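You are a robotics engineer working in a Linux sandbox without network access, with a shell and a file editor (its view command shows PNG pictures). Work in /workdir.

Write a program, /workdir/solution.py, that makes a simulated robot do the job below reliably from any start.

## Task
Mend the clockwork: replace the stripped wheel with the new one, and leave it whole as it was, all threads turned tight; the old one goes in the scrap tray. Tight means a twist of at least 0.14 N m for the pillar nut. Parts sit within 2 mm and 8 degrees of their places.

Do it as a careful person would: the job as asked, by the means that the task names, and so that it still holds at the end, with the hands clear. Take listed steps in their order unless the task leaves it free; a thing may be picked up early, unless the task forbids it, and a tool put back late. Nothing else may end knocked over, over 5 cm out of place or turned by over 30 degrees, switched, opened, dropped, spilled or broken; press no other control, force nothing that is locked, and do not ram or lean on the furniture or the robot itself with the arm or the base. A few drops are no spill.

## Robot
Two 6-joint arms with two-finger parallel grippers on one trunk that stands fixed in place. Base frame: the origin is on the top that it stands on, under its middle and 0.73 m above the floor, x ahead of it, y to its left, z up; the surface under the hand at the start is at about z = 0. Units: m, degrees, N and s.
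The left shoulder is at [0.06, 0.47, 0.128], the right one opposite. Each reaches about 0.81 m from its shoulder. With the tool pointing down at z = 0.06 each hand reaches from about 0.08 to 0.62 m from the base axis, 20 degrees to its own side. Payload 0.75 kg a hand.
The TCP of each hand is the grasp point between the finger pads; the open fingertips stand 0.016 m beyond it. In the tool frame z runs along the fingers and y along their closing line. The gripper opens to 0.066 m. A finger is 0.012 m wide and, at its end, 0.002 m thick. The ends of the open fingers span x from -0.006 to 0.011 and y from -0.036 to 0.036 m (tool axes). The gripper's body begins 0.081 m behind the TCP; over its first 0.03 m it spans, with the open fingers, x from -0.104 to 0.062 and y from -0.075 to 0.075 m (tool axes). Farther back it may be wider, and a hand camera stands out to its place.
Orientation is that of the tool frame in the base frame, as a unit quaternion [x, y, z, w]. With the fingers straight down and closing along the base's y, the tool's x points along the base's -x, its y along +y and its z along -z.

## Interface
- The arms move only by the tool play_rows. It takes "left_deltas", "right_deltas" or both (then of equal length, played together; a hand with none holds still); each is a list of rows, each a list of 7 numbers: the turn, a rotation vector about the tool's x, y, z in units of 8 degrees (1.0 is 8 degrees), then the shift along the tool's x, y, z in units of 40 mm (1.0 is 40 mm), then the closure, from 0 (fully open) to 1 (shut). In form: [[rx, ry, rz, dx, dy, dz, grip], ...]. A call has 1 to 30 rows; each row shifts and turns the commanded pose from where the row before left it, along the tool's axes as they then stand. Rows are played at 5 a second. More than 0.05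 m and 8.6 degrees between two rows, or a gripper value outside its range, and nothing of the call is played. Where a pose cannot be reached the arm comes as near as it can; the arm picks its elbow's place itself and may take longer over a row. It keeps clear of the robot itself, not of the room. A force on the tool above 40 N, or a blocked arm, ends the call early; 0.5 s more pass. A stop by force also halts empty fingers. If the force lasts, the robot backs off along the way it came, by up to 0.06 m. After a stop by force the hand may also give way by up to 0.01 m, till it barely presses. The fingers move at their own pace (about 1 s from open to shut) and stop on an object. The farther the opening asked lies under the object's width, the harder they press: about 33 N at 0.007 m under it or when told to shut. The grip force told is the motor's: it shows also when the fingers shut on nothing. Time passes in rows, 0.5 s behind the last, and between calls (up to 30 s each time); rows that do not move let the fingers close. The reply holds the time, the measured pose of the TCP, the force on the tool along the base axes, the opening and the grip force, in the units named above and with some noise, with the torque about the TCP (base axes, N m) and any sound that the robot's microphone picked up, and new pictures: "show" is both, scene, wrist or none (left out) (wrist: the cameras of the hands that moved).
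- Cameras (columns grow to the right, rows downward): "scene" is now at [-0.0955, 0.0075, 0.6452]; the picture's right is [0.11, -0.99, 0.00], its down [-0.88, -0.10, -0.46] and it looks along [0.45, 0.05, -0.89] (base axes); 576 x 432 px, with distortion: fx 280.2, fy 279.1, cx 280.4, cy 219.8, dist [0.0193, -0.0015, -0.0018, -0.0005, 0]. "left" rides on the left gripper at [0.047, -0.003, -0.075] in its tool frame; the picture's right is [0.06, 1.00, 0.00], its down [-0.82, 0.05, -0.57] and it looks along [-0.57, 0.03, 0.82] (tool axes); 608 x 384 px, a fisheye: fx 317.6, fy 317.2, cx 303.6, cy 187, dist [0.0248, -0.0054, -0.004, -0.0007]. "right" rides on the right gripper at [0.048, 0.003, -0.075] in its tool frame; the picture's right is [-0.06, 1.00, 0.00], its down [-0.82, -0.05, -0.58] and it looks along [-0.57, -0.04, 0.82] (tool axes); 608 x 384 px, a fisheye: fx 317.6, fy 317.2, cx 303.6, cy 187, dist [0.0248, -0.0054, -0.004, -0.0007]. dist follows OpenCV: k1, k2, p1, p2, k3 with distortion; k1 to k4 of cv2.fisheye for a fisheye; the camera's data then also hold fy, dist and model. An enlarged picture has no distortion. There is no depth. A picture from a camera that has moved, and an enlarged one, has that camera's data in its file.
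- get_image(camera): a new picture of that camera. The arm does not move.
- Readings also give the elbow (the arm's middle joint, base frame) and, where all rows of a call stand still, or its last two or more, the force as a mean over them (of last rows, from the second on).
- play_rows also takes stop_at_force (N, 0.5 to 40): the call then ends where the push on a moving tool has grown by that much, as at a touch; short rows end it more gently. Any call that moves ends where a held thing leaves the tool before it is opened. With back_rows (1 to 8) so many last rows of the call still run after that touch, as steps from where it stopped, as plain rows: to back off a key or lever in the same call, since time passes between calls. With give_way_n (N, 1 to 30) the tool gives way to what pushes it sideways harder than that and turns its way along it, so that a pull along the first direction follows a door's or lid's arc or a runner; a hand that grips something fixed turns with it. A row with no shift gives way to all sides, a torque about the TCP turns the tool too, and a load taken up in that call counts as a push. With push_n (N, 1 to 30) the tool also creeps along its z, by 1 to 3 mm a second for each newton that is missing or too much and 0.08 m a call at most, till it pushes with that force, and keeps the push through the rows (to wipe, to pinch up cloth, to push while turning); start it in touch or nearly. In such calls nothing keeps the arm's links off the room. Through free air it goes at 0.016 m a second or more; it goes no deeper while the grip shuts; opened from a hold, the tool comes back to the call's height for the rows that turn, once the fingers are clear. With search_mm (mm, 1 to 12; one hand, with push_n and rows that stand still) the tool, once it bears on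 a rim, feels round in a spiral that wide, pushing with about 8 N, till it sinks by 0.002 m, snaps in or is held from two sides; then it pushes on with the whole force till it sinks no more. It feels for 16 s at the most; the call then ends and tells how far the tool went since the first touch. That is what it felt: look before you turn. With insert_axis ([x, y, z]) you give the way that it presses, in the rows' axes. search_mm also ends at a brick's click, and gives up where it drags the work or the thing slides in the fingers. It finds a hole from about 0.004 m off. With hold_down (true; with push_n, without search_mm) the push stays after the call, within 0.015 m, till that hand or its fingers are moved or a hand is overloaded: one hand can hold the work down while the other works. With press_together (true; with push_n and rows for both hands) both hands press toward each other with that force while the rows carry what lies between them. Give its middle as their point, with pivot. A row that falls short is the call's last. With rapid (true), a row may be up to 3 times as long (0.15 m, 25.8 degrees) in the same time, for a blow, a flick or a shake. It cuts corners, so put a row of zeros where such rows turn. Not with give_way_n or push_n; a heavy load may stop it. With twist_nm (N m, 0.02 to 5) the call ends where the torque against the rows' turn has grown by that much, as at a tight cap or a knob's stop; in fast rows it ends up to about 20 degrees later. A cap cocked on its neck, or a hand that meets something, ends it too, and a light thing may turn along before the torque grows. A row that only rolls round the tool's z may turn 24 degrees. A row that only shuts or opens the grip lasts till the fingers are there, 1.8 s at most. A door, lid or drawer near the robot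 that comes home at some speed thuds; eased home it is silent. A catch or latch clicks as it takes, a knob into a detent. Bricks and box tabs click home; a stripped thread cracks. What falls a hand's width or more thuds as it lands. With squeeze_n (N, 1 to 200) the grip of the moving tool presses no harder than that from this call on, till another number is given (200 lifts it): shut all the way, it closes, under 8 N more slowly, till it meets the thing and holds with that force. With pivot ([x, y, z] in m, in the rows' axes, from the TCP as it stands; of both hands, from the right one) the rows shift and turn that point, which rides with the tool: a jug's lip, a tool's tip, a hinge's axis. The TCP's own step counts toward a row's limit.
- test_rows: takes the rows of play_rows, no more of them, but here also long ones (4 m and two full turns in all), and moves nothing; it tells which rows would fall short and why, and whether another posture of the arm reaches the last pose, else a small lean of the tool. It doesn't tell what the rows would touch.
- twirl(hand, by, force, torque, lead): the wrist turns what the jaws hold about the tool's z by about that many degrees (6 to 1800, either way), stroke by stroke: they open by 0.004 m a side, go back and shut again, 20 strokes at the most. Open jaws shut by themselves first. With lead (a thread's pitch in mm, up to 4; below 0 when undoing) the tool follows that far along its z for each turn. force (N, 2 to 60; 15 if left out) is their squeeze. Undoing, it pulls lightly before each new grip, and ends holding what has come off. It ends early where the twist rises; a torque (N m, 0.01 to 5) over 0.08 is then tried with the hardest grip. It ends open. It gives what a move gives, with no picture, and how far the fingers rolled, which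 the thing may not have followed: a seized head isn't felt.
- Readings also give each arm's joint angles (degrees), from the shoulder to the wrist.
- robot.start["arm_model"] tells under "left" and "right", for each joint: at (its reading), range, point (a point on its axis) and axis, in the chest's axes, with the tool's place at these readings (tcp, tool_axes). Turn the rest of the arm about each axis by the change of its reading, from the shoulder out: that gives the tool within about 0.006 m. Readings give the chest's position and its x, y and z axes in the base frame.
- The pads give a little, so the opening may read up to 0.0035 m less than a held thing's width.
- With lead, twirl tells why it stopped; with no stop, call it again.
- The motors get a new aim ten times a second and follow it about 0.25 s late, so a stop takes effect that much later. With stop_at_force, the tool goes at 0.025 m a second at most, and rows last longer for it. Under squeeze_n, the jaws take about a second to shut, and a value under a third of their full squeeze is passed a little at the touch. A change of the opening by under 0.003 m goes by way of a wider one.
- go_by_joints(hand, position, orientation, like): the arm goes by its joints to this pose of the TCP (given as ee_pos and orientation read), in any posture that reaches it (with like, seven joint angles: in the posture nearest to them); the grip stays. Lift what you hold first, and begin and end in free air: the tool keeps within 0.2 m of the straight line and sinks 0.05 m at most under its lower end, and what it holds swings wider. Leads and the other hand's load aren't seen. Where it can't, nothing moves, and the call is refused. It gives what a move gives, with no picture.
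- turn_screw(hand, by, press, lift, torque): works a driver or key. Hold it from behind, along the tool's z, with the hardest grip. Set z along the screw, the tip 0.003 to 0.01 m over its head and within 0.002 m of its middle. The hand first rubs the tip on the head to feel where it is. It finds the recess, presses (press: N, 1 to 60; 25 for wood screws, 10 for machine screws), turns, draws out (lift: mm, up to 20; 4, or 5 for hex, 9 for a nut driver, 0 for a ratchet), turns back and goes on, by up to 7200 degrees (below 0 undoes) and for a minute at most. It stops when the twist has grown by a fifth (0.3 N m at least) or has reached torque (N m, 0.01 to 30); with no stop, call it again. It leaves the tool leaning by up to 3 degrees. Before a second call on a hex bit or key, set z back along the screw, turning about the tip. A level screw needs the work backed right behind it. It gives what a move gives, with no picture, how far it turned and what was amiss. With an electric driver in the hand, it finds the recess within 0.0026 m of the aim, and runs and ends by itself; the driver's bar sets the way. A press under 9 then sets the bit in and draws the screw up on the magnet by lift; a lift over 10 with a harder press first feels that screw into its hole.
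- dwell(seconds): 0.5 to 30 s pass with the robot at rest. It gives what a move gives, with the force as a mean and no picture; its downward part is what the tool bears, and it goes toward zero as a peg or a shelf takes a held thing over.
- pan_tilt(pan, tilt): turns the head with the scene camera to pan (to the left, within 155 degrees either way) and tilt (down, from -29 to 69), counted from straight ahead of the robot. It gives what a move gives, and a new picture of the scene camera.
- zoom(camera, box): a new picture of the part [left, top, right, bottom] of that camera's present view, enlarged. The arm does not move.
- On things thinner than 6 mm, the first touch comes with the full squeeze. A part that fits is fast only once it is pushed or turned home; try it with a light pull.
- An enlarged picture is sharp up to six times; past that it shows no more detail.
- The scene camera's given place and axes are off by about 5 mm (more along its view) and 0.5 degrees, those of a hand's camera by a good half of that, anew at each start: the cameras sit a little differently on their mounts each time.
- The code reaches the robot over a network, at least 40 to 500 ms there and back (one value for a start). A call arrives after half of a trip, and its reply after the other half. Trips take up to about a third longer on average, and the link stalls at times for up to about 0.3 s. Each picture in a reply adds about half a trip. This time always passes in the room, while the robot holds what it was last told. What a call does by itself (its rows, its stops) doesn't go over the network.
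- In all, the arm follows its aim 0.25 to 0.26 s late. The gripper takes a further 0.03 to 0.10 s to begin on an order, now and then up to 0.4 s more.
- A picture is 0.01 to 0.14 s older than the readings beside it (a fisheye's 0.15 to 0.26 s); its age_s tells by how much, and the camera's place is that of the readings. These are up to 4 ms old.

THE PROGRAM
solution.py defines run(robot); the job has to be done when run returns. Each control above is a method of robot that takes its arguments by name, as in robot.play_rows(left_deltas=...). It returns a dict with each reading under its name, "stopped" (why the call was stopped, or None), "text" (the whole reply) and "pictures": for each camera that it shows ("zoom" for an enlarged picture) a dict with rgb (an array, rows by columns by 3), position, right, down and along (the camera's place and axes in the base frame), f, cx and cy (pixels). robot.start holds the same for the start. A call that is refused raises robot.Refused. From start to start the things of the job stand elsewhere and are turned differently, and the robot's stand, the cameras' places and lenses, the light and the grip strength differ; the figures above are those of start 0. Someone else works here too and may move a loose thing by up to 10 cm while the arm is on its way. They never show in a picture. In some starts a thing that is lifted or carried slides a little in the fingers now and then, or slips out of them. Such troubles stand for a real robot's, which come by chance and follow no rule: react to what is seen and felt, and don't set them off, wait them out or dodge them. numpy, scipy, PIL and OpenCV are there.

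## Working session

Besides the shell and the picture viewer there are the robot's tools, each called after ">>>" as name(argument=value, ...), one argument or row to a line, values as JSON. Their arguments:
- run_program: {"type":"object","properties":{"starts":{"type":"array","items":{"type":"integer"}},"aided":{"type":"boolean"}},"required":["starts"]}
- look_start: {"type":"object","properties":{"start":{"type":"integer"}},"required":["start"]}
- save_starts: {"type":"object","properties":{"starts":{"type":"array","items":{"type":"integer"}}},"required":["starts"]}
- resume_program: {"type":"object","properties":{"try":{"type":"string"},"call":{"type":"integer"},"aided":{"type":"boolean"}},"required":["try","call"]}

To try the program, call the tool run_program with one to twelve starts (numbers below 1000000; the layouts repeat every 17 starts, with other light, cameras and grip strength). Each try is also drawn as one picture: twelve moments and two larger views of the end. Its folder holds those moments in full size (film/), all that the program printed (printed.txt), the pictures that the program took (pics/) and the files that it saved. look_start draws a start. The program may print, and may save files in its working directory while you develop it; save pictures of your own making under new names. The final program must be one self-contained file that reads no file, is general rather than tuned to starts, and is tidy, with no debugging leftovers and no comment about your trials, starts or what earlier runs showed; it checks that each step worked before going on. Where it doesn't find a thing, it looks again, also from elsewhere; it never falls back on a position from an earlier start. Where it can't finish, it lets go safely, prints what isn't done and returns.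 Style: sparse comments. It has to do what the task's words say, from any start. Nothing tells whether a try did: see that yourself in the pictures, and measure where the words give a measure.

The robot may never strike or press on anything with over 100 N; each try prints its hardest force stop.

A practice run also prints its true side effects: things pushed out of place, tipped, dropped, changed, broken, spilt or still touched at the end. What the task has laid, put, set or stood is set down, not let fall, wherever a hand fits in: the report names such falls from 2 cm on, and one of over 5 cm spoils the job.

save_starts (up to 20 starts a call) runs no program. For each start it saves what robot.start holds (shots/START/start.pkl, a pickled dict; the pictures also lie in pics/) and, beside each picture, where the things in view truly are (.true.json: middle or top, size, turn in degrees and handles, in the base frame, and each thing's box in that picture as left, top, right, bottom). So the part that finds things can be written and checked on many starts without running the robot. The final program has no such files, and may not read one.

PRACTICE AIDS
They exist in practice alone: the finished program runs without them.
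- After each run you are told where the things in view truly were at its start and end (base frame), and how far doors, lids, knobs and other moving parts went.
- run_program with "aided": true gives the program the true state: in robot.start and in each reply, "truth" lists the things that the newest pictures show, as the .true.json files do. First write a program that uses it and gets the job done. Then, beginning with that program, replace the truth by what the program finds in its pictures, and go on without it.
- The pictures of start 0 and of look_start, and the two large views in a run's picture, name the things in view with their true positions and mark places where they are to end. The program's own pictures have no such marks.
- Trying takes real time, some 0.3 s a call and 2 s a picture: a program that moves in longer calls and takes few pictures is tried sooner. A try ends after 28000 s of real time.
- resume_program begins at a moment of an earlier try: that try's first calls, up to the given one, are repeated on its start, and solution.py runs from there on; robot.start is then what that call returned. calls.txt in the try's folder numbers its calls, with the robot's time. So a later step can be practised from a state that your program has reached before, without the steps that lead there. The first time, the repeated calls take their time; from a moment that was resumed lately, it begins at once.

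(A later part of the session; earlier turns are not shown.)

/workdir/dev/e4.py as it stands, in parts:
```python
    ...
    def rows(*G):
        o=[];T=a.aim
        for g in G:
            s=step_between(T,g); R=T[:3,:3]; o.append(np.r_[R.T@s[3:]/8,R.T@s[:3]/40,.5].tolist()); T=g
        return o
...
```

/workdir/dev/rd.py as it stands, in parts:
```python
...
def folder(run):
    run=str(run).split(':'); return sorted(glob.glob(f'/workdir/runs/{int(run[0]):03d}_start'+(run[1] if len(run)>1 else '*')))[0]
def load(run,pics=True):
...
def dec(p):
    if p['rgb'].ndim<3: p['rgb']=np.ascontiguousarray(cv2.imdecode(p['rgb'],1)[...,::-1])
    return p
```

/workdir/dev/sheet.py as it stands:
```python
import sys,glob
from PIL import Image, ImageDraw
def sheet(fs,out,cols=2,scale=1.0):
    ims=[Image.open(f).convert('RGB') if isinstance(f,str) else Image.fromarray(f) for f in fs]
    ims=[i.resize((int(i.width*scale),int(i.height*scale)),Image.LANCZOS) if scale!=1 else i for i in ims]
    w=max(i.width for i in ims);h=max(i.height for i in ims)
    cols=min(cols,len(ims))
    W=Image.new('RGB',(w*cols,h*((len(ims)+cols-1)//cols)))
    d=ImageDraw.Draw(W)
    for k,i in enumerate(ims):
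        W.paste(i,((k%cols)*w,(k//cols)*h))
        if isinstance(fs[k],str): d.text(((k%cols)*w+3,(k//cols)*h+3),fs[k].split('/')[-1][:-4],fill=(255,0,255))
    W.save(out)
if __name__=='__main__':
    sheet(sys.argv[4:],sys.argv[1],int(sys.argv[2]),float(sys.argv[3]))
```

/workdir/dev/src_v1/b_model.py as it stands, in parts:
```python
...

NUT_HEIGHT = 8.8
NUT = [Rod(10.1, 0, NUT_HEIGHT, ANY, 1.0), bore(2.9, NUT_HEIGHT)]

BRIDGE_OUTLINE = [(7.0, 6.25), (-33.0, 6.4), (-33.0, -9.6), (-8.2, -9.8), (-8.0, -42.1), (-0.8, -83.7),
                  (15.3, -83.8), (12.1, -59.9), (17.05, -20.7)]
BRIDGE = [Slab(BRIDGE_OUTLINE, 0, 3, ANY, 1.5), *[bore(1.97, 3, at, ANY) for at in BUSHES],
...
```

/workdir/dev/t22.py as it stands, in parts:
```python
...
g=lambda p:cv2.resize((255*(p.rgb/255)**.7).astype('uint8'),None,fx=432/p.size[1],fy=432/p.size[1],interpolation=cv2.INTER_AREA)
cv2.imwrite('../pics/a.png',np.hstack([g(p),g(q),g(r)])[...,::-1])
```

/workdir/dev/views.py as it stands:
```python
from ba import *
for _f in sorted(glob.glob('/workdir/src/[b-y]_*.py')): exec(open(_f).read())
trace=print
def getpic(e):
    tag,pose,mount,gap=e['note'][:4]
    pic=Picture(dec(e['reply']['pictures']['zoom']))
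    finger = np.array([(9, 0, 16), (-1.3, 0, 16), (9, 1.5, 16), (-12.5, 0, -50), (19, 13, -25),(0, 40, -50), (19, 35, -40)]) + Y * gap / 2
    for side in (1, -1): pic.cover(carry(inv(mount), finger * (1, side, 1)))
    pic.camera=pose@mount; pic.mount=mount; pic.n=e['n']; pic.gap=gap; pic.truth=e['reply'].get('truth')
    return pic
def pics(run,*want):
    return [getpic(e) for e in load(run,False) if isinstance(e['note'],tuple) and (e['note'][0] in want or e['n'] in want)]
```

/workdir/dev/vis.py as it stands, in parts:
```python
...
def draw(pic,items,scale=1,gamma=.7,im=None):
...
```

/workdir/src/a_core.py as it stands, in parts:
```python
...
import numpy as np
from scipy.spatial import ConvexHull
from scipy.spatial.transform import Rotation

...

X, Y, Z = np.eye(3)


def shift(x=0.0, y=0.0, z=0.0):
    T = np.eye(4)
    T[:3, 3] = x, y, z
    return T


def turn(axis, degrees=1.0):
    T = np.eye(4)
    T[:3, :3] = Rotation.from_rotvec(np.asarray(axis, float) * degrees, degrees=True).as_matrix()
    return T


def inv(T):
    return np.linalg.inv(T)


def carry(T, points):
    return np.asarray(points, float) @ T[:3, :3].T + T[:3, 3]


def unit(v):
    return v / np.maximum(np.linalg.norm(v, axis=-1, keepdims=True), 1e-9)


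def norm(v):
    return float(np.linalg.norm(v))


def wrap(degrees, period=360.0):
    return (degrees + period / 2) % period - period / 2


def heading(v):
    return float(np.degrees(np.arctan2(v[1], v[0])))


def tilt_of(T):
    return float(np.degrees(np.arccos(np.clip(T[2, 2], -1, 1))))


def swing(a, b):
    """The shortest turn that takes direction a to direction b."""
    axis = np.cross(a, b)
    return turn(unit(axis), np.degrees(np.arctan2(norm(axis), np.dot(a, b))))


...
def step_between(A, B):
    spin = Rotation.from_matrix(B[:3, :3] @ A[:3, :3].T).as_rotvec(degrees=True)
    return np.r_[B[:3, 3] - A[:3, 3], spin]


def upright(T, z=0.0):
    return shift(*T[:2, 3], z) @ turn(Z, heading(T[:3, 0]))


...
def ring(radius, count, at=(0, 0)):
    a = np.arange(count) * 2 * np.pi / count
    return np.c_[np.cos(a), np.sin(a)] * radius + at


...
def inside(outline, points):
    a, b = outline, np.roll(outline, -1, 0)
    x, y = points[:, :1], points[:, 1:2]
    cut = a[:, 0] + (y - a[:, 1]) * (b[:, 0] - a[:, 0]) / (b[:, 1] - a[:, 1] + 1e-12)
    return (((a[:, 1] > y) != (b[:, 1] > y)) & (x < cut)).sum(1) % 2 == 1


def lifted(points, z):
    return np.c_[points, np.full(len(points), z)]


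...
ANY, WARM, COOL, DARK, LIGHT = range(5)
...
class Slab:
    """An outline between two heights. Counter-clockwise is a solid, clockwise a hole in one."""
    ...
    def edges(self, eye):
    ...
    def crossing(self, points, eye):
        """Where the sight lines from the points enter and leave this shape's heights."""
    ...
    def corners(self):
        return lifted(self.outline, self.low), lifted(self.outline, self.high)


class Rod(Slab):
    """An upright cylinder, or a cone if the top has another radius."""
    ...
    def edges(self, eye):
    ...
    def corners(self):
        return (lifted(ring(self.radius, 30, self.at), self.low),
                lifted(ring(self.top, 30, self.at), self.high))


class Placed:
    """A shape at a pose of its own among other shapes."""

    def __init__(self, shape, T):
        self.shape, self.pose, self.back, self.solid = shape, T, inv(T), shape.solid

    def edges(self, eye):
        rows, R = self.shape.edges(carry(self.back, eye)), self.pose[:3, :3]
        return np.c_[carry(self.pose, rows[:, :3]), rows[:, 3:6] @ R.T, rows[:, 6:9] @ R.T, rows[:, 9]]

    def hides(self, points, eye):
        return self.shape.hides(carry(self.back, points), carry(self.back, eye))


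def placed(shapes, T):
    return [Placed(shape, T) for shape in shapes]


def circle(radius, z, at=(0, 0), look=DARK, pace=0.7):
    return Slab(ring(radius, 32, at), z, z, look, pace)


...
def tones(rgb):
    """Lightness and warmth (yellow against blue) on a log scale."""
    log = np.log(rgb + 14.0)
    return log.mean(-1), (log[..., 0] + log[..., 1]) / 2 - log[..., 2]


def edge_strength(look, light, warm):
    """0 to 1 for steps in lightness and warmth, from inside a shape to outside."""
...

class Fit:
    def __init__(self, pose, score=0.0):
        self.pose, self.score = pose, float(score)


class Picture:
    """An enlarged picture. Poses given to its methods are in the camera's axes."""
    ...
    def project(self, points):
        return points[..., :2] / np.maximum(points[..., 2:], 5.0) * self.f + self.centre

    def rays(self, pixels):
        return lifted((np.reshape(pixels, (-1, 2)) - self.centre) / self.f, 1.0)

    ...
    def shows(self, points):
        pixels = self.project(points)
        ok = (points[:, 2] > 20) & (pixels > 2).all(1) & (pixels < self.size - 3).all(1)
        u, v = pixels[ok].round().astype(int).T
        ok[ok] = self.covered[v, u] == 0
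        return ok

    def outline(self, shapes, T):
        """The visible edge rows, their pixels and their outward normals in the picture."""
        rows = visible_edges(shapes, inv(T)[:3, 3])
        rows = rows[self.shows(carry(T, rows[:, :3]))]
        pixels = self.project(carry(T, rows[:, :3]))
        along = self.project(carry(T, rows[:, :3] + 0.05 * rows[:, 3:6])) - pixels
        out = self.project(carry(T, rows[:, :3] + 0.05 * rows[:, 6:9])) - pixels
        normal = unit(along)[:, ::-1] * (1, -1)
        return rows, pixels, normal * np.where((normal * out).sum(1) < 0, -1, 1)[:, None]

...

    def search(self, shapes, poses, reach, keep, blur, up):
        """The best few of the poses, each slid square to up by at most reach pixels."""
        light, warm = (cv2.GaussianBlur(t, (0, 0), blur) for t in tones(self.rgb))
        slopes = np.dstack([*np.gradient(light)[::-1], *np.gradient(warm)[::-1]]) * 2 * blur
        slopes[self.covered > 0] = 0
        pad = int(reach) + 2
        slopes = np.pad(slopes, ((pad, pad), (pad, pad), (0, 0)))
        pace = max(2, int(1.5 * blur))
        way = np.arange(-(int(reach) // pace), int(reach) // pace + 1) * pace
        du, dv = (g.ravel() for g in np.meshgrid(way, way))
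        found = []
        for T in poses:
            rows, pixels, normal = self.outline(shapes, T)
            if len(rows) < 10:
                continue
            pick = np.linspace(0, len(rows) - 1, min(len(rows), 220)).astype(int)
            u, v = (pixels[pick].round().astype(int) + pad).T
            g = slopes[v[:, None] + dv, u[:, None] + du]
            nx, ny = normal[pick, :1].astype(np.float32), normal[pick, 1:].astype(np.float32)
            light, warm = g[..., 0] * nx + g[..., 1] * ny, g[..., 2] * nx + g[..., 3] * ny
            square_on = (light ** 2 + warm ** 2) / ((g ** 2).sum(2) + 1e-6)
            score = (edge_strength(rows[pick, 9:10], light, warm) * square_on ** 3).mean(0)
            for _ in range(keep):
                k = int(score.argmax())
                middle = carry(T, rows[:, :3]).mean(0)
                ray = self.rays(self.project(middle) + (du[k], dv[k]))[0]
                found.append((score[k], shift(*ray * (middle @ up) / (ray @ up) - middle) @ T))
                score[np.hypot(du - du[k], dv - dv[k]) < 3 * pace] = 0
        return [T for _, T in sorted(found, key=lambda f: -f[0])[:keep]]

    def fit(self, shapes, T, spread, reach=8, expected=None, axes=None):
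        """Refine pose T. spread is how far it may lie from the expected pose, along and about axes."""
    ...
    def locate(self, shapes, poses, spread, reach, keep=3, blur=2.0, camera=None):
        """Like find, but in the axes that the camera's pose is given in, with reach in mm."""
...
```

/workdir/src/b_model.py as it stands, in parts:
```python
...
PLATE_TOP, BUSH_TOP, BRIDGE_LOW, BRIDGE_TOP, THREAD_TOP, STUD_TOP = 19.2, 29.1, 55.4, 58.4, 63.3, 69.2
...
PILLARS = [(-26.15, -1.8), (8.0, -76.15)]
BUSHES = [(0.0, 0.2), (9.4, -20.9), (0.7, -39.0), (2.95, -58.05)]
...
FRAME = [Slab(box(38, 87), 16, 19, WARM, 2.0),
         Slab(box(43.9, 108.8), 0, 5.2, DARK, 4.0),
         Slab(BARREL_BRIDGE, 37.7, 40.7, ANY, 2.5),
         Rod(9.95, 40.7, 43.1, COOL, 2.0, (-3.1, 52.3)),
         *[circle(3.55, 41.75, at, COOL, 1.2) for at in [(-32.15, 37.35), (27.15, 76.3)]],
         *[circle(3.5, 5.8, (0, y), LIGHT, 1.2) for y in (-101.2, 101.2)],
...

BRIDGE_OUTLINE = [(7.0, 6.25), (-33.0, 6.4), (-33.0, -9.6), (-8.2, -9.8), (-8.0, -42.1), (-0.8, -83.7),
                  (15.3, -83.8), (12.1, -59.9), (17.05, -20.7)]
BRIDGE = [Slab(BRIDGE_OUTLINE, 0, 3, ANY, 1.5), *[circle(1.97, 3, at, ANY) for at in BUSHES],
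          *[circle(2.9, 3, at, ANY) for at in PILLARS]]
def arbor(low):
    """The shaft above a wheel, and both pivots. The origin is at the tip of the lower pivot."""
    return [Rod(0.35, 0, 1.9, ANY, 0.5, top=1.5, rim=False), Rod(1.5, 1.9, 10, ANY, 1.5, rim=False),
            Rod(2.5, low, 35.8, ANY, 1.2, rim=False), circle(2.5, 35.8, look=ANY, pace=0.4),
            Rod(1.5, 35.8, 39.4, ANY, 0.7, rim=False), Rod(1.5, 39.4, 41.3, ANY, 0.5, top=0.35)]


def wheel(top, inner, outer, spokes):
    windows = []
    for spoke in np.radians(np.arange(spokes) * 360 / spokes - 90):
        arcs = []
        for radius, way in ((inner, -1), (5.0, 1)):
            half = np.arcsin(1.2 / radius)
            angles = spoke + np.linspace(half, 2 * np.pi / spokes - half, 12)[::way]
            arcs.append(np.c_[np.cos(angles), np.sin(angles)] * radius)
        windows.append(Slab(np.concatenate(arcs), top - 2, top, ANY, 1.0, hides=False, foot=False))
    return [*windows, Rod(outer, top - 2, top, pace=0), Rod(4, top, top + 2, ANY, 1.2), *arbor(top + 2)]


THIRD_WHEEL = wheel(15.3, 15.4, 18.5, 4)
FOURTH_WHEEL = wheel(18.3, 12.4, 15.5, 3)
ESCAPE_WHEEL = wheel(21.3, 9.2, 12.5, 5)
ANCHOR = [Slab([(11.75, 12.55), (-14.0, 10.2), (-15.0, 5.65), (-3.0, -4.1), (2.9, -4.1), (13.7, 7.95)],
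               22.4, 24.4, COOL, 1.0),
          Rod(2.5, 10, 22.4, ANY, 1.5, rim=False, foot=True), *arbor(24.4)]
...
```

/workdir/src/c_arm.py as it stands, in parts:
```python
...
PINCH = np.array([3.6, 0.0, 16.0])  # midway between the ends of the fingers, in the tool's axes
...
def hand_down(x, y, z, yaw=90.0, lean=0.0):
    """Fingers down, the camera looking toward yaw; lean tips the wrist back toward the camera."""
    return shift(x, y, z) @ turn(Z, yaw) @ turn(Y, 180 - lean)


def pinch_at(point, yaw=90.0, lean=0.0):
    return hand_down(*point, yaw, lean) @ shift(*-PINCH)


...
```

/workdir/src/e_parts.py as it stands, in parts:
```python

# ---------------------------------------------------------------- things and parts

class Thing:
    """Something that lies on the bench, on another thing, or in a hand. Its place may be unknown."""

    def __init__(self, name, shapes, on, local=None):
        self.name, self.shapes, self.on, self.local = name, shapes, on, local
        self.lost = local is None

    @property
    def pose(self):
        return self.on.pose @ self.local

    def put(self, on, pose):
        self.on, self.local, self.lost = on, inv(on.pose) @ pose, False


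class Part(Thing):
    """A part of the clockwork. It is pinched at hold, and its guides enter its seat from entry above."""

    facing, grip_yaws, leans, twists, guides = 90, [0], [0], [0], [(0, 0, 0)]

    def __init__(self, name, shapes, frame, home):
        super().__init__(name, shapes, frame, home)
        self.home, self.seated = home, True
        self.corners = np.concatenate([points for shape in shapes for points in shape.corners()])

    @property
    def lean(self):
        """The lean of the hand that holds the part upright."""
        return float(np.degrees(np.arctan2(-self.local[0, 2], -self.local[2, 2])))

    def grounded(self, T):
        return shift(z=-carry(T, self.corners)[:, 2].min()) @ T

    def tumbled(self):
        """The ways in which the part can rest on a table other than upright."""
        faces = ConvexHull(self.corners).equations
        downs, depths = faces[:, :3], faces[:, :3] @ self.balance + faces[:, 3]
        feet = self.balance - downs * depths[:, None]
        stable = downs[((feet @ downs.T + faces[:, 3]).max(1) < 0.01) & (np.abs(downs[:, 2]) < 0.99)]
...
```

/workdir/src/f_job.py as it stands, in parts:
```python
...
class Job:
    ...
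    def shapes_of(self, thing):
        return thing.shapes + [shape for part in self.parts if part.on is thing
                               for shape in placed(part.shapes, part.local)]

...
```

```bash
cd /workdir; cp -r src src_v021; cat > dev/ed.py <<'E'
def sub(path,old,new,count=1):
    p='/workdir/src/'+path; s=open(p).read()
    assert s.count(old)>=1,(path,old[:60])
    assert count!=1 or s.count(old)==1,('many',path,old[:60])
    open(p,'w').write(s.replace(old,new))
def between(path,start,end,new):
    p='/workdir/src/'+path; s=open(p).read(); a=s.index(start); b=s.index(end,a+1) if end else len(s)
    open(p,'w').write(s[:a]+new+s[b:])
E
cd dev; python3 - <<'E'
from ed import *
sub('a_core.py','from scipy.spatial import ConvexHull\n','')
sub('a_core.py','''class Fit:''','''def strength_across(slopes, nx, ny, look=ANY):
    light, warm = slopes[..., 0] * nx + slopes[..., 1] * ny, slopes[..., 2] * nx + slopes[..., 3] * ny
    square_on = (light ** 2 + warm ** 2) / ((slopes ** 2).sum(-1) + 1e-6)
    return edge_strength(look, light, warm) * square_on ** 3


def eighths(normal):
    """Which of eight ways each edge faces."""
    return np.round(np.arctan2(normal[:, 1], normal[:, 0]) * 8 / np.pi).astype(int) % 8


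def thinned(pixels, pace):
    return np.unique((pixels // pace) @ (1, 10000), return_index=True)[1]


class Fit:''')
between('a_core.py','    def search(','        pad = int','''    def slopes(self, blur):
        light, warm = (cv2.GaussianBlur(t, (0, 0), blur) for t in tones(self.rgb))
        slopes = np.dstack([*np.gradient(light)[::-1], *np.gradient(warm)[::-1]]) * 2 * blur
        slopes[self.covered > 0] = 0
        return slopes

    def search(self, shapes, poses, reach, keep, blur, up):
        """The best few of the poses, each slid square to up by at most reach pixels."""
''')
sub('a_core.py','np.pad(slopes, (','np.pad(self.slopes(blur), (')
between('a_core.py','            g = slopes[v','            for _ in range(keep)','''            nx, ny = normal[pick, :1].astype(np.float32), normal[pick, 1:].astype(np.float32)
            score = strength_across(slopes[v[:, None] + dv, u[:, None] + du], nx, ny, rows[pick, 9:10]).mean(0)
''')
s=open('../src/a_core.py').read()
s+='''
    def edge_maps(self, known, scale):
        """Maps of the edges that face each of eight ways, without those of the known shapes."""
        slopes, maps = 1.6 * self.slopes(1.0), []
        _, pixels, normal = self.outline(known, inv(self.camera))
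        for way in ring(1, 16)[:8].astype(np.float32):
            steep = np.hypot(slopes[..., :2] @ way, slopes[..., 2:] @ way)
            across = cv2.line(np.zeros((5, 5), np.uint8), *np.round(2 + 2 * np.array([way, -way])).astype(int), 1)
            maps.append(strength_across(slopes, *way) * (steep >= cv2.dilate(steep, across)))
            for pixel in pixels[np.abs(normal @ way) > 0.8].round().astype(int):
                cv2.circle(maps[-1], pixel, round(1.3 * scale), 0, -1)
        return (255 * np.array(maps)).astype(np.uint8)

    def attitudes(self, part, middle, cell):
        """Each attitude of a part at this point, with the cells and ways of its edges."""
        ray, centre = unit(middle), self.project(middle)
        for tilt in range(0, 181, 12):
            for spin in np.arange(0, part.period, 12 / max(np.sin(np.radians(tilt)), 0.01)):
                T = shift(*middle) @ swing(Z, ray) @ turn(X, tilt) @ turn(Z, spin) @ shift(*-part.middle)
                _, pixels, normal = self.outline(part.shapes, T, whole=True)
                pick = thinned(pixels, cell)
                for roll in range(0, 360, 12):
                    R = turn(Z, roll)[:2, :2]
                    cells = np.round((pixels[pick] - centre) @ R.T / cell).astype(int)
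                    yield turn(ray, roll) @ T, cells, eighths(normal[pick] @ R.T)

    def hunt(self, part, near, reach, known):
        """Find a part that may lie in any attitude within reach of a point."""
        middle = carry(inv(self.camera), near)
        scale = self.f / middle[2]
        cell, pad = max(2, round(scale * part.radius / 11)), 20
        maps = self.edge_maps(known, scale)
        fine, wide = (np.array([cv2.dilate(m, np.ones((k, k))) for m in maps]) for k in (3, 3 * cell // 2 | 1))
        coarse = np.array([cv2.blur(m, (cell | 1,) * 2)[::cell, ::cell] for m in wide])
        windows = np.lib.stride_tricks.sliding_window_view(
            np.pad(coarse, ((0, 0), (pad, pad), (pad, pad))), coarse.shape[1:], axis=(1, 2))
        places = self.rays(np.dstack(np.indices(coarse.shape[1:])[::-1]) * cell) * middle[2]
        in_reach = np.linalg.norm(places - middle, axis=1) < reach
        found = []
        for T, cells, ways in self.attitudes(part, middle, cell):
            u, v = np.clip(cells + pad, 0, 2 * pad).T
            score = windows[ways, v, u].sum(0, dtype=np.uint16).ravel() * in_reach
            found.append((score.max() / (len(ways) + 10), places[score.argmax()], T))
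        best, tried = Fit(np.eye(4)), []
        for _, at, T in sorted(found, key=lambda f: -f[0])[:1500]:
            if len(tried) < 48 and sum(norm(at - other) < part.radius / 2 for other in tried) < 8:
                tried.append(at)
                T = self.fit(part.shapes, shift(*at - middle) @ T, (5, 5, 12, 10, 10, 10), 1.5 * cell,
                             axes=swing(Z, unit(at))[:3, :3]).pose
                _, pixels, normal = self.outline(part.shapes, T)
                pick = thinned(pixels, scale)
                u, v = pixels[pick].round().astype(int).T
                score = fine[eighths(normal[pick]), v, u].sum() / 255 / (len(pick) + 15)
                best = max(best, Fit(self.camera @ T, score), key=lambda f: f.score)
        return best
'''
open('../src/a_core.py','w').write(s)
sub('a_core.py','def outline(self, shapes, T):','def outline(self, shapes, T, whole=False):')
sub('a_core.py','rows = rows[self.shows(carry(T, rows[:, :3]))]','rows = rows[self.shows(carry(T, rows[:, :3])) | whole]')
between('b_model.py','NUT = [','BRIDGE_OUTLINE =','''NUT_HEIGHT = 8.8
NUT = [Rod(10.15, 0.4, NUT_HEIGHT - 0.4, ANY, 1.5, foot=True),
       *[shape for z in (0, NUT_HEIGHT) for shape in (circle(9.3, z, look=ANY, pace=1.0), circle(2.9, z, pace=0.4))]]

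''')
open('../src/e_parts.py','w').write('''

# ---------------------------------------------------------------- things and parts

class Thing:
    """Something that lies on the bench, on another thing, or in a hand. Its place may be unknown."""

    astray = seated = False

    def __init__(self, name, shapes, on, local=None):
        self.name, self.shapes, self.on, self.local = name, shapes, on, local
        self.lost = local is None
        self.corners = np.concatenate([points for shape in shapes for points in shape.corners()])

    @property
    def pose(self):
        return self.on.pose @ self.local

    def put(self, on, pose):
        self.on, self.local, self.lost = on, inv(on.pose) @ pose, False

    def is_under(self, point):
        return not self.lost and (np.abs(carry(inv(self.pose), point)) < self.corners.max(0))[:2].all()


class Part(Thing):
    """A part of the clockwork. It is pinched at hold, and its guides enter its seat from entry above."""

    facing, grip_yaws, leans, twists, guides, steepest = 90, [0], [0], [0], [(0, 0, 0)], 20

    def __init__(self, name, shapes, frame, home):
        super().__init__(name, shapes, frame, home)
        self.home, self.seated, self.failed_grips = home, True, []
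        self.middle = (self.corners.min(0) + self.corners.max(0)) / 2
        self.radius = np.linalg.norm(self.corners - self.middle, axis=1).max()

    @property
    def at(self):
        return carry(self.pose, self.middle)

    @property
    def lean(self):
        """The lean of the hand that holds the part upright."""
        return float(np.degrees(np.arctan2(-self.local[0, 2], -self.local[2, 2])))

    def grounded(self, T, along=Z):
        return shift(*-along / along[2] * carry(T, self.corners)[:, 2].min()) @ T

    def grips(self):
        """Hand poses for taking the part, each with a measure of how awkward the hold is."""
        pose, tilt = self.pose, tilt_of(self.pose)
        if tilt < self.steepest:
            return [(abs(lean - 1) / 6 + min(abs(wrap(yaw, self.period)), self.period / 8) / 6,
                     pose @ pinch_at(self.hold, self.facing + yaw, lean))
                    for yaw in self.grip_yaws for lean in self.leans]
        options = []
        for side in (1, -1):
            for lean in range(-30, 43, 6):
                slant, hand = abs(tilt + side * lean), hand_down(0, 0, 0, heading(side * pose[:3, 2]), lean)
                options.append((slant / 6, shift(*self.slanted_hold(slant, hand[:3, 2])) @ hand @ shift(*-PINCH)))
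        return options

    def slanted_hold(self, slant, along):
        """Where fingers end that point along this way, at this slant to the part's axis."""
        return self.at + 4 * along


class Nut(Part):
    hold, width, opening = 3.0 * Z, 18.5, 32.0
    period, entry, grip_yaws = 12, STUD_TOP - THREAD_TOP, range(0, 360, 12)

    def __init__(self, name, frame, at):
        super().__init__(name, NUT, frame, shift(*at, BRIDGE_TOP))

    def put(self, on, pose):
        super().put(on, pose if tilt_of(pose) < 100 else pose @ shift(z=NUT_HEIGHT) @ turn(X, 180))


class Bridge(Part):
    hold, width, opening = np.array([4.5, -21, -1.0]), 24.0, 40.0
    period, entry, guides = 360, STUD_TOP - BRIDGE_LOW, lifted(PILLARS, 0)
    grip_yaws, leans, steepest = [0, 180], [0, 15, -15, 30, -30], 181

    def __init__(self, frame):
        super().__init__("bridge", BRIDGE, frame, shift(z=BRIDGE_LOW))


class Arbor(Part):
    width, opening, entry = 3.4, 20.0, BUSH_TOP - PLATE_TOP
    grip_yaws, leans, twists = range(0, 360, 6), [0, 12, -12, 25, -25], [0, -8, 8, -16, 16]

    def __init__(self, name, shapes, frame, bush, hold, period):
        super().__init__(name, shapes, frame, shift(*BUSHES[bush], PLATE_TOP))
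        self.hold, self.period = hold * Z, period
        self.facing = 132 if period == 360 else 90

    def slanted_hold(self, slant, along):
        if slant < 44:
            return carry(self.pose, self.hold + (1 + slant / 12) * Z)
        return carry(self.pose, self.hold + 6 * Z if slant < 94 else 4 * Z) + 3 * along
''')
E
cat > t23.py <<'E'
from views import *
from vis import draw
import time
L=load('21:28',False)
j=Arbor('n',THIRD_WHEEL,None,0,24,90)
for n,at in ((13,(170.3,291.5)),(14,(82.3,-253.9)),(18,(198,-218.))):
    e=[e for e in L if e['n']==n][0]; p=Picture(dec(e['reply']['pictures']['zoom']))
    t=time.time(); fit=p.hunt(j,(*at,15),30,placed(FRAME,shift(171,65)))
    print(n,fit.score,tilt_of(fit.pose),fit.pose[:3,3],time.time()-t)
print([(e['n'],e['args']) for e in L if 185<=e['n']<=190])
E
python3 t23.py
```

```text
13 0.410204744881378 66.72771316735977 [129.483 298.108   0.523] 1.6599011421203613
14 0.4832459716559891 96.08389936160476 [  81.508 -240.177    7.178] 1.4067699909210205
18 0.3416666666666667 99.63285479149867 [ 198.713 -191.959    8.814] 1.414581537246704
[(185, {'right_deltas': [[0.0, 0.0, 0.0, 0.0, 0.0, 0.0, 0.4545455]], 'squeeze_n': 200}), (186, {'right_deltas': [[0.0093319, -0.0201336, 0.0194488, -0.0178824, 0.0066445, -0.003373, 0.4545455], [0.0, -0.0, 0.0, 0.0, 0.0, 0.0, 0.4545455]]}), (187, {'right_deltas': [[-0.001076, -0.0002649, 0.0009412, 0.0081025, -0.0022754, -0.1400087, 0.4545455], [-0.002152, -0.0005293, 0.0018824, 0.016194, -0.004511, -0.2800187, 0.4545455], [-0.0010761, -0.0002645, 0.0009412, 0.0080861, -0.0022155, -0.1400106, 0.4545455], [0.0052747, 0.00273, -0.0884466, -0.0387334, -0.0063525, -0.0273257, 0.4545455], [0.015424, 0.0081485, -0.2637096, -0.1152045, -0.0204235, -0.0814974, 0.4545455], [0.0244023, 0.0134064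, -0.4341109, -0.1880976, -0.04086, -0.1342758, 0.4545455], [0.0315305, 0.0182854, -0.5965038, -0.2541733, -0.0723031, -0.1847321, 0.4545455], [0.0362922, 0.0224331, -0.7478813, -0.3093225, -0.1178152, -0.2319002, 0.4545455], [0.0384083, 0.0253711, -0.8854282, -0.3486506, -0.178191, -0.2747897, 0.4545455], [0.0379022, 0.0265549, -1.0065709, -0.367032, -0.2514301, -0.3124292, 0.4545455], [0.0351303, 0.0254805, -1.1090253, -0.3600934, -0.3325675, -0.3439339, 0.4545455], [0.0307574, 0.0218199, -1.1908422, -0.3254227, -0.4140566, -0.3685841, 0.4545455], [0.0256624, 0.0155474, -1.2504501, -0.263673, -0.4867928, -0.3858921, 0.4545455], [0.0207834, 0.0070192, -1.2866937, -0.1791734, -0.5416783, -0.3956382, 0.4545455], [0.0169325, -0.0030296, -1.2988655, -0.0797514, -0.5714041, -0.3978591, 0.4545455], [0.0146292, -0.0135787, -1.2867259, 0.0243062, -0.5719888, -0.3927928, 0.4545455], [0.0139989, -0.0234896, -1.2505111, 0.1219425, -0.5436253, -0.3807952, 0.4545455], [0.0147666, -0.0317, -1.1909258, 0.2032224, -0.4905785, -0.3622574, 0.4545455], [0.0163445, -0.0373943, -1.1091236, 0.2609108, -0.4201722, -0.3375497, 0.4545455], [0.0179849, -0.0401071, -1.006675, 0.2913395, -0.3411853, -0.3070105, 0.4545455], [0.0189536, -0.0397426, -0.8855299, 0.2944193, -0.2621199, -0.2709779, 0.4545455], [0.0186781, -0.0365198, -0.7479734, 0.2729324, -0.189777, -0.2298502, 0.4545455], [0.0168426, -0.0308741, -0.5965807, 0.2314269, -0.1284041, -0.1841513, 0.4545455], [0.0134201, -0.0233503, -0.4341684, 0.175082, -0.0794646, -0.1345805, 0.4545455], [0.0086518, -0.0145178, -0.263745, 0.1088384, -0.041907, -0.0820308, 0.4545455], [0.0029883, -0.0049224, -0.0884585, 0.0369437, -0.012737, -0.0275727, 0.4545455], [-0.0, 0.0, -0.0, 0.0, 0.0, 0.0, 0.4545455], [0.0, 0.0, -0.0, 0.0, 0.0, 0.0, 0.4545455]], 'rapid':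 True}), (188, {'pan': 0, 'tilt': 66}), (189, {'camera': 'scene', 'box': [81, 143, 498, 345]}), (190, {'right_deltas': [[-0.0068609, -0.0087332, 0.006664, 0.0276372, 0.0190698, 0.0054783, 0.4545455], [-0.0068683, -0.0087269, 0.0066646, 0.0276616, 0.0190388, 0.0054629, 0.4545455], [0.0050015, -0.0015858, -0.1778676, -0.5399328, 0.1812183, 0.4128631, 0.4545455], [0.0149309, -0.0025326, -0.4859181, -1.4867235, 0.4591046, 1.1279577, 0.4545455], [0.0231121, 0.0009824, -0.6636947, -2.0683115, 0.4912486, 1.5403777, 0.4545455], [0.0257849, 0.006367, -0.6635664, -2.1053364, 0.3026974, 1.5388093, 0.4545455], [0.0202633, 0.0082101, -0.4856622, -1.5562909, 0.0820481, 1.1245618, 0.4545455], [0.0076611, 0.0037724, -0.17774, -0.5708782, -0.0074891, 0.4109323, 0.4545455], [-0.0, 0.0, 0.0, 0.0169075, -0.0039171, 0.2769568, 0.4545455], [0.0, -0.0, -0.0, 0.0169075, -0.0039171, 0.2769568, 0.4545455]]})]
```

```bash
cd /workdir/dev; cat > t23.py <<'E'
from views import *
from vis import draw
import time
L=load('21:28',False); ims=[]
j=Arbor('n',THIRD_WHEEL,None,0,24,90)
for n,at in ((13,(170.3,291.5)),(14,(82.3,-253.9)),(18,(198,-218.))):
    e=[e for e in L if e['n']==n][0]; p=Picture(dec(e['reply']['pictures']['zoom']))
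    K=placed(FRAME,shift(171,65))
    t=time.time(); fit=p.hunt(j,(*at,15),30,K)
    print(n,fit.score,tilt_of(fit.pose),fit.pose[:3,3],time.time()-t)
    m=p.edge_maps(K,3.3).max(0)
    ims.append(np.vstack([draw(p,[(j.shapes,inv(p.camera)@fit.pose)])[70:370,100:480],np.dstack([m]*3)[70:370,100:480]]))
cv2.imwrite('../pics/a.png',np.hstack(ims)[...,::-1])
E
python3 t23.py
```

```text
13 0.410204744881378 66.72771316735977 [129.483 298.108   0.523] 1.5714547634124756
14 0.4832459716559891 96.08389936160476 [  81.508 -240.177    7.178] 1.430807113647461
18 0.3416666666666667 99.63285479149867 [ 198.713 -191.959    8.814] 1.4728648662567139
```

View /workdir/pics/a.png

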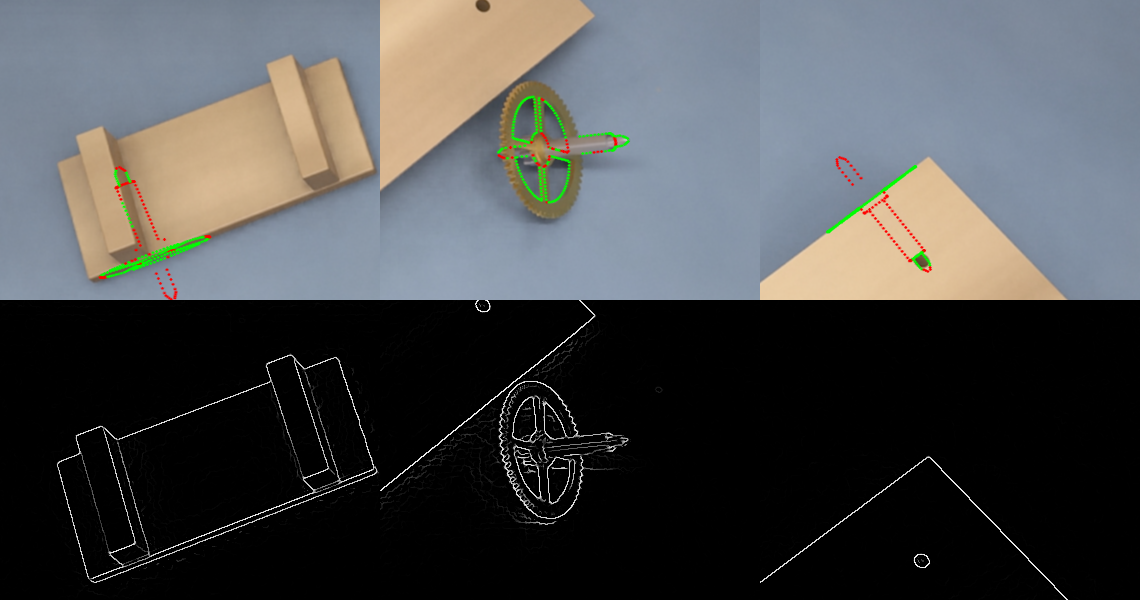

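```bash
cd /workdir/dev; python3 - <<'E'
from ed import *
sub('a_core.py','''class Placed:''','''class Disc(Rod):
    """A wheel's disc, which hides nothing that is seen through its windows."""

    def __init__(self, radius, low, high, windows):
        super().__init__(radius, low, high, ANY, 3.0, foot=True)
        self.windows = windows

    def hides(self, points, eye):
        hit = super().hides(points, eye)
        _, a, b = self.crossing(points[hit], eye)
        hit[hit] = ~np.any([inside(window, a) & inside(window, b) for window in self.windows], 0)
        return hit


class Placed:''')
between('b_model.py','        windows.append(Slab','THIRD_WHEEL =','''        windows.append(np.concatenate(arcs))
    return [*[Slab(window, top - 2, top, hides=False) for window in windows],
            Disc(outer, top - 2, top, windows), Rod(4, top, top + 2, ANY, 1.2), *arbor(top + 2)]


''')
sub('a_core.py','1.6 * self.slopes(1.0)','GAIN * self.slopes(1.0)')
sub('a_core.py','X, Y, Z = np.eye(3)','X, Y, Z = np.eye(3)\nGAIN = 3.5')
E
cat > t25.py <<'E'
from views import *
from vis import draw
import re
ims=[]
for name,sh in (('new wheel',THIRD_WHEEL),('fourth wheel',FOURTH_WHEEL),('escape wheel',ESCAPE_WHEEL),('anchor',ANCHOR)):
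    e=[e for e in load('21:35',False) if isinstance(e['note'],tuple) and e['note'][4]==name and e['n']>363][0]
    p=getpic(e); T=inv(p.mount)@e['note'][5]
    f=p.fit(sh,T,(1,3),8); print(name,f.score,step_between(T,f.pose))
    u,v=(p.project(carry(f.pose,(0,0,22)))*2).astype(int)
    ims.append(draw(p,[(sh,f.pose)],2)[v-280:v+200,u-260:u+260])
cv2.imwrite('../pics/a.png',np.vstack([np.hstack(ims[:2]),np.hstack(ims[2:])])[...,::-1])
E
python3 t25.py
```

```text
new wheel 0.6164658999369387 [ 0.041  0.549 -0.675 -0.726  0.375  0.217]
fourth wheel 0.5759518796308573 [ 0.041  0.392  0.054 -0.252  0.631 -0.045]
escape wheel 0.4832366095853406 [-0.043  0.639 -0.622 -0.612  0.525 -0.318]
anchor 0.4886798677829135 [0.036 0.162 0.219 0.228 0.165 0.513]
```

View /workdir/pics/a.png

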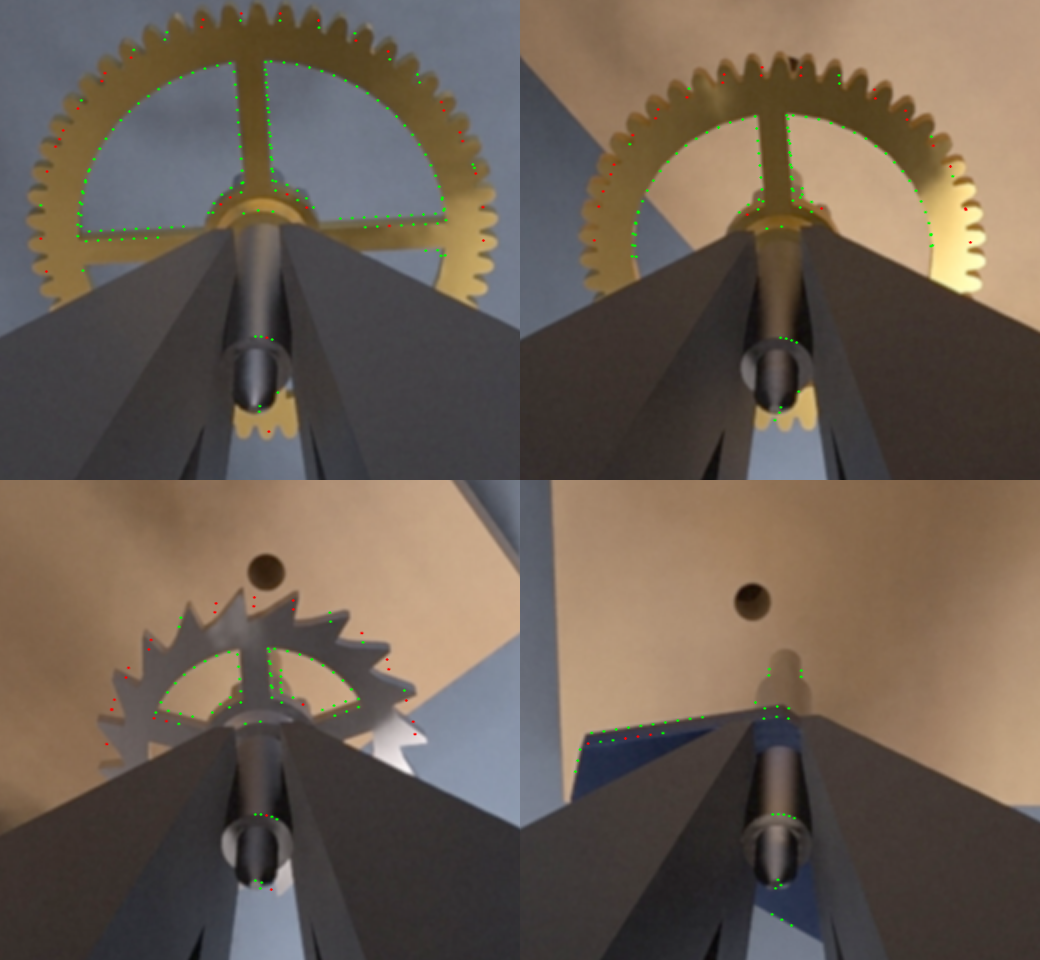

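```bash
cd /workdir/dev; python3 - <<'E'
from ed import *
sub('a_core.py','super().__init__(radius, low, high, ANY, 3.0, foot=True)','super().__init__(radius, low, high, pace=0)')
sub('b_model.py','''Disc(outer, top - 2, top, windows), Rod(4, top, top + 2, ANY, 1.2), *arbor(top + 2)]''','''Disc(outer, top - 2, top, windows), Rod(4, top, top + 2, ANY, 1.2), Rod(4.2, top - 5, top - 2, pace=0),
            Rod(2.5, 10, top - 5, ANY, 1.2, rim=False), *arbor(top + 2)]''')
E
cat > t26.py <<'E'
from views import *
from vis import draw
import re,time,a_core,sys
a_core.GAIN=float(sys.argv[1])
class RB: 
    def __init__(s,L): s.start=L[0]['reply']
for run in sys.argv[2:]:
    L=load(run,False); j=Job(RB(L)); txt=open(folder(run)+'/trace.txt').read()
    def pic(n): return Picture(dec([e for e in L if e['n']==n][0]['reply']['pictures']['zoom']))
    for n,name,pos,yaw in re.findall(r'\[(\d+)\] oblong (\D+) [\d.]+ \[(.*?)\] (\S+)',txt)[:2]:
        p=pic(int(n)); th={t.name:t for t in (j.frame,j.block,j.tray)}[name]
        T=p.locate(j.shapes_of(th),[shift(*map(float,pos.split()))@turn(Z,float(yaw))],(8,8,8,.5,.5,3),10).pose
        K=placed(j.shapes_of(th),T); out=[]
        for part in (j.nuts[0],j.bridge,j.new,j.escape,j.anchor):
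            t=time.time(); f=p.hunt(part,carry(T,(0,0,35)),130,K); out.append('%s %.2f (%ds)'%(part.name[:6],f.score,time.time()-t))
        print(run,'false',name,*out)
        if th is j.frame:
            for part in (j.nuts[0],j.nuts[1],j.bridge):
                part.on=None; f=p.hunt(part,carry(T,(0,0,35)),130,placed(j.shapes_of(th),T)); part.on=th
                print('   true',part.name,round(f.score,2),(carry(f.pose,part.middle)-carry(T@part.local,part.middle)).round(0),round(tilt_of(f.pose)))
            KF=K
    seen=set()
    for n,at in re.findall(r'\[(\d+)\] part new wheel \[(.*?)\]',txt):
        if n in seen: continue
        seen.add(n); f=pic(int(n)).hunt(j.new,(*map(float,at.split()),15),35,KF); print('   blob',at,round(f.score,2),f.pose[:3,3].round(0),round(tilt_of(f.pose)))
E
python3 t26.py 3.5 21:28 21:31 > /tmp/a.txt & python3 t26.py 2.2 21:28 21:31 > /tmp/b.txt; wait; cat /tmp/a.txt /tmp/b.txt
```

```text
Traceback (most recent call last):
  File "/workdir/dev/t26.py", line 8, in <module>
    L=load(run,False); j=Job(RB(L)); txt=open(folder(run)+'/trace.txt').read()
                         ~~~^^^^^^^
  File "<string>", line 19, in __init__
TypeError: Arbor.__init__() takes 7 positional arguments but 8 were given
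Traceback (most recent call last):
  File "/workdir/dev/t26.py", line 8, in <module>
    L=load(run,False); j=Job(RB(L)); txt=open(folder(run)+'/trace.txt').read()
                         ~~~^^^^^^^
  File "<string>", line 19, in __init__
TypeError: Arbor.__init__() takes 7 positional arguments but 8 were given
```

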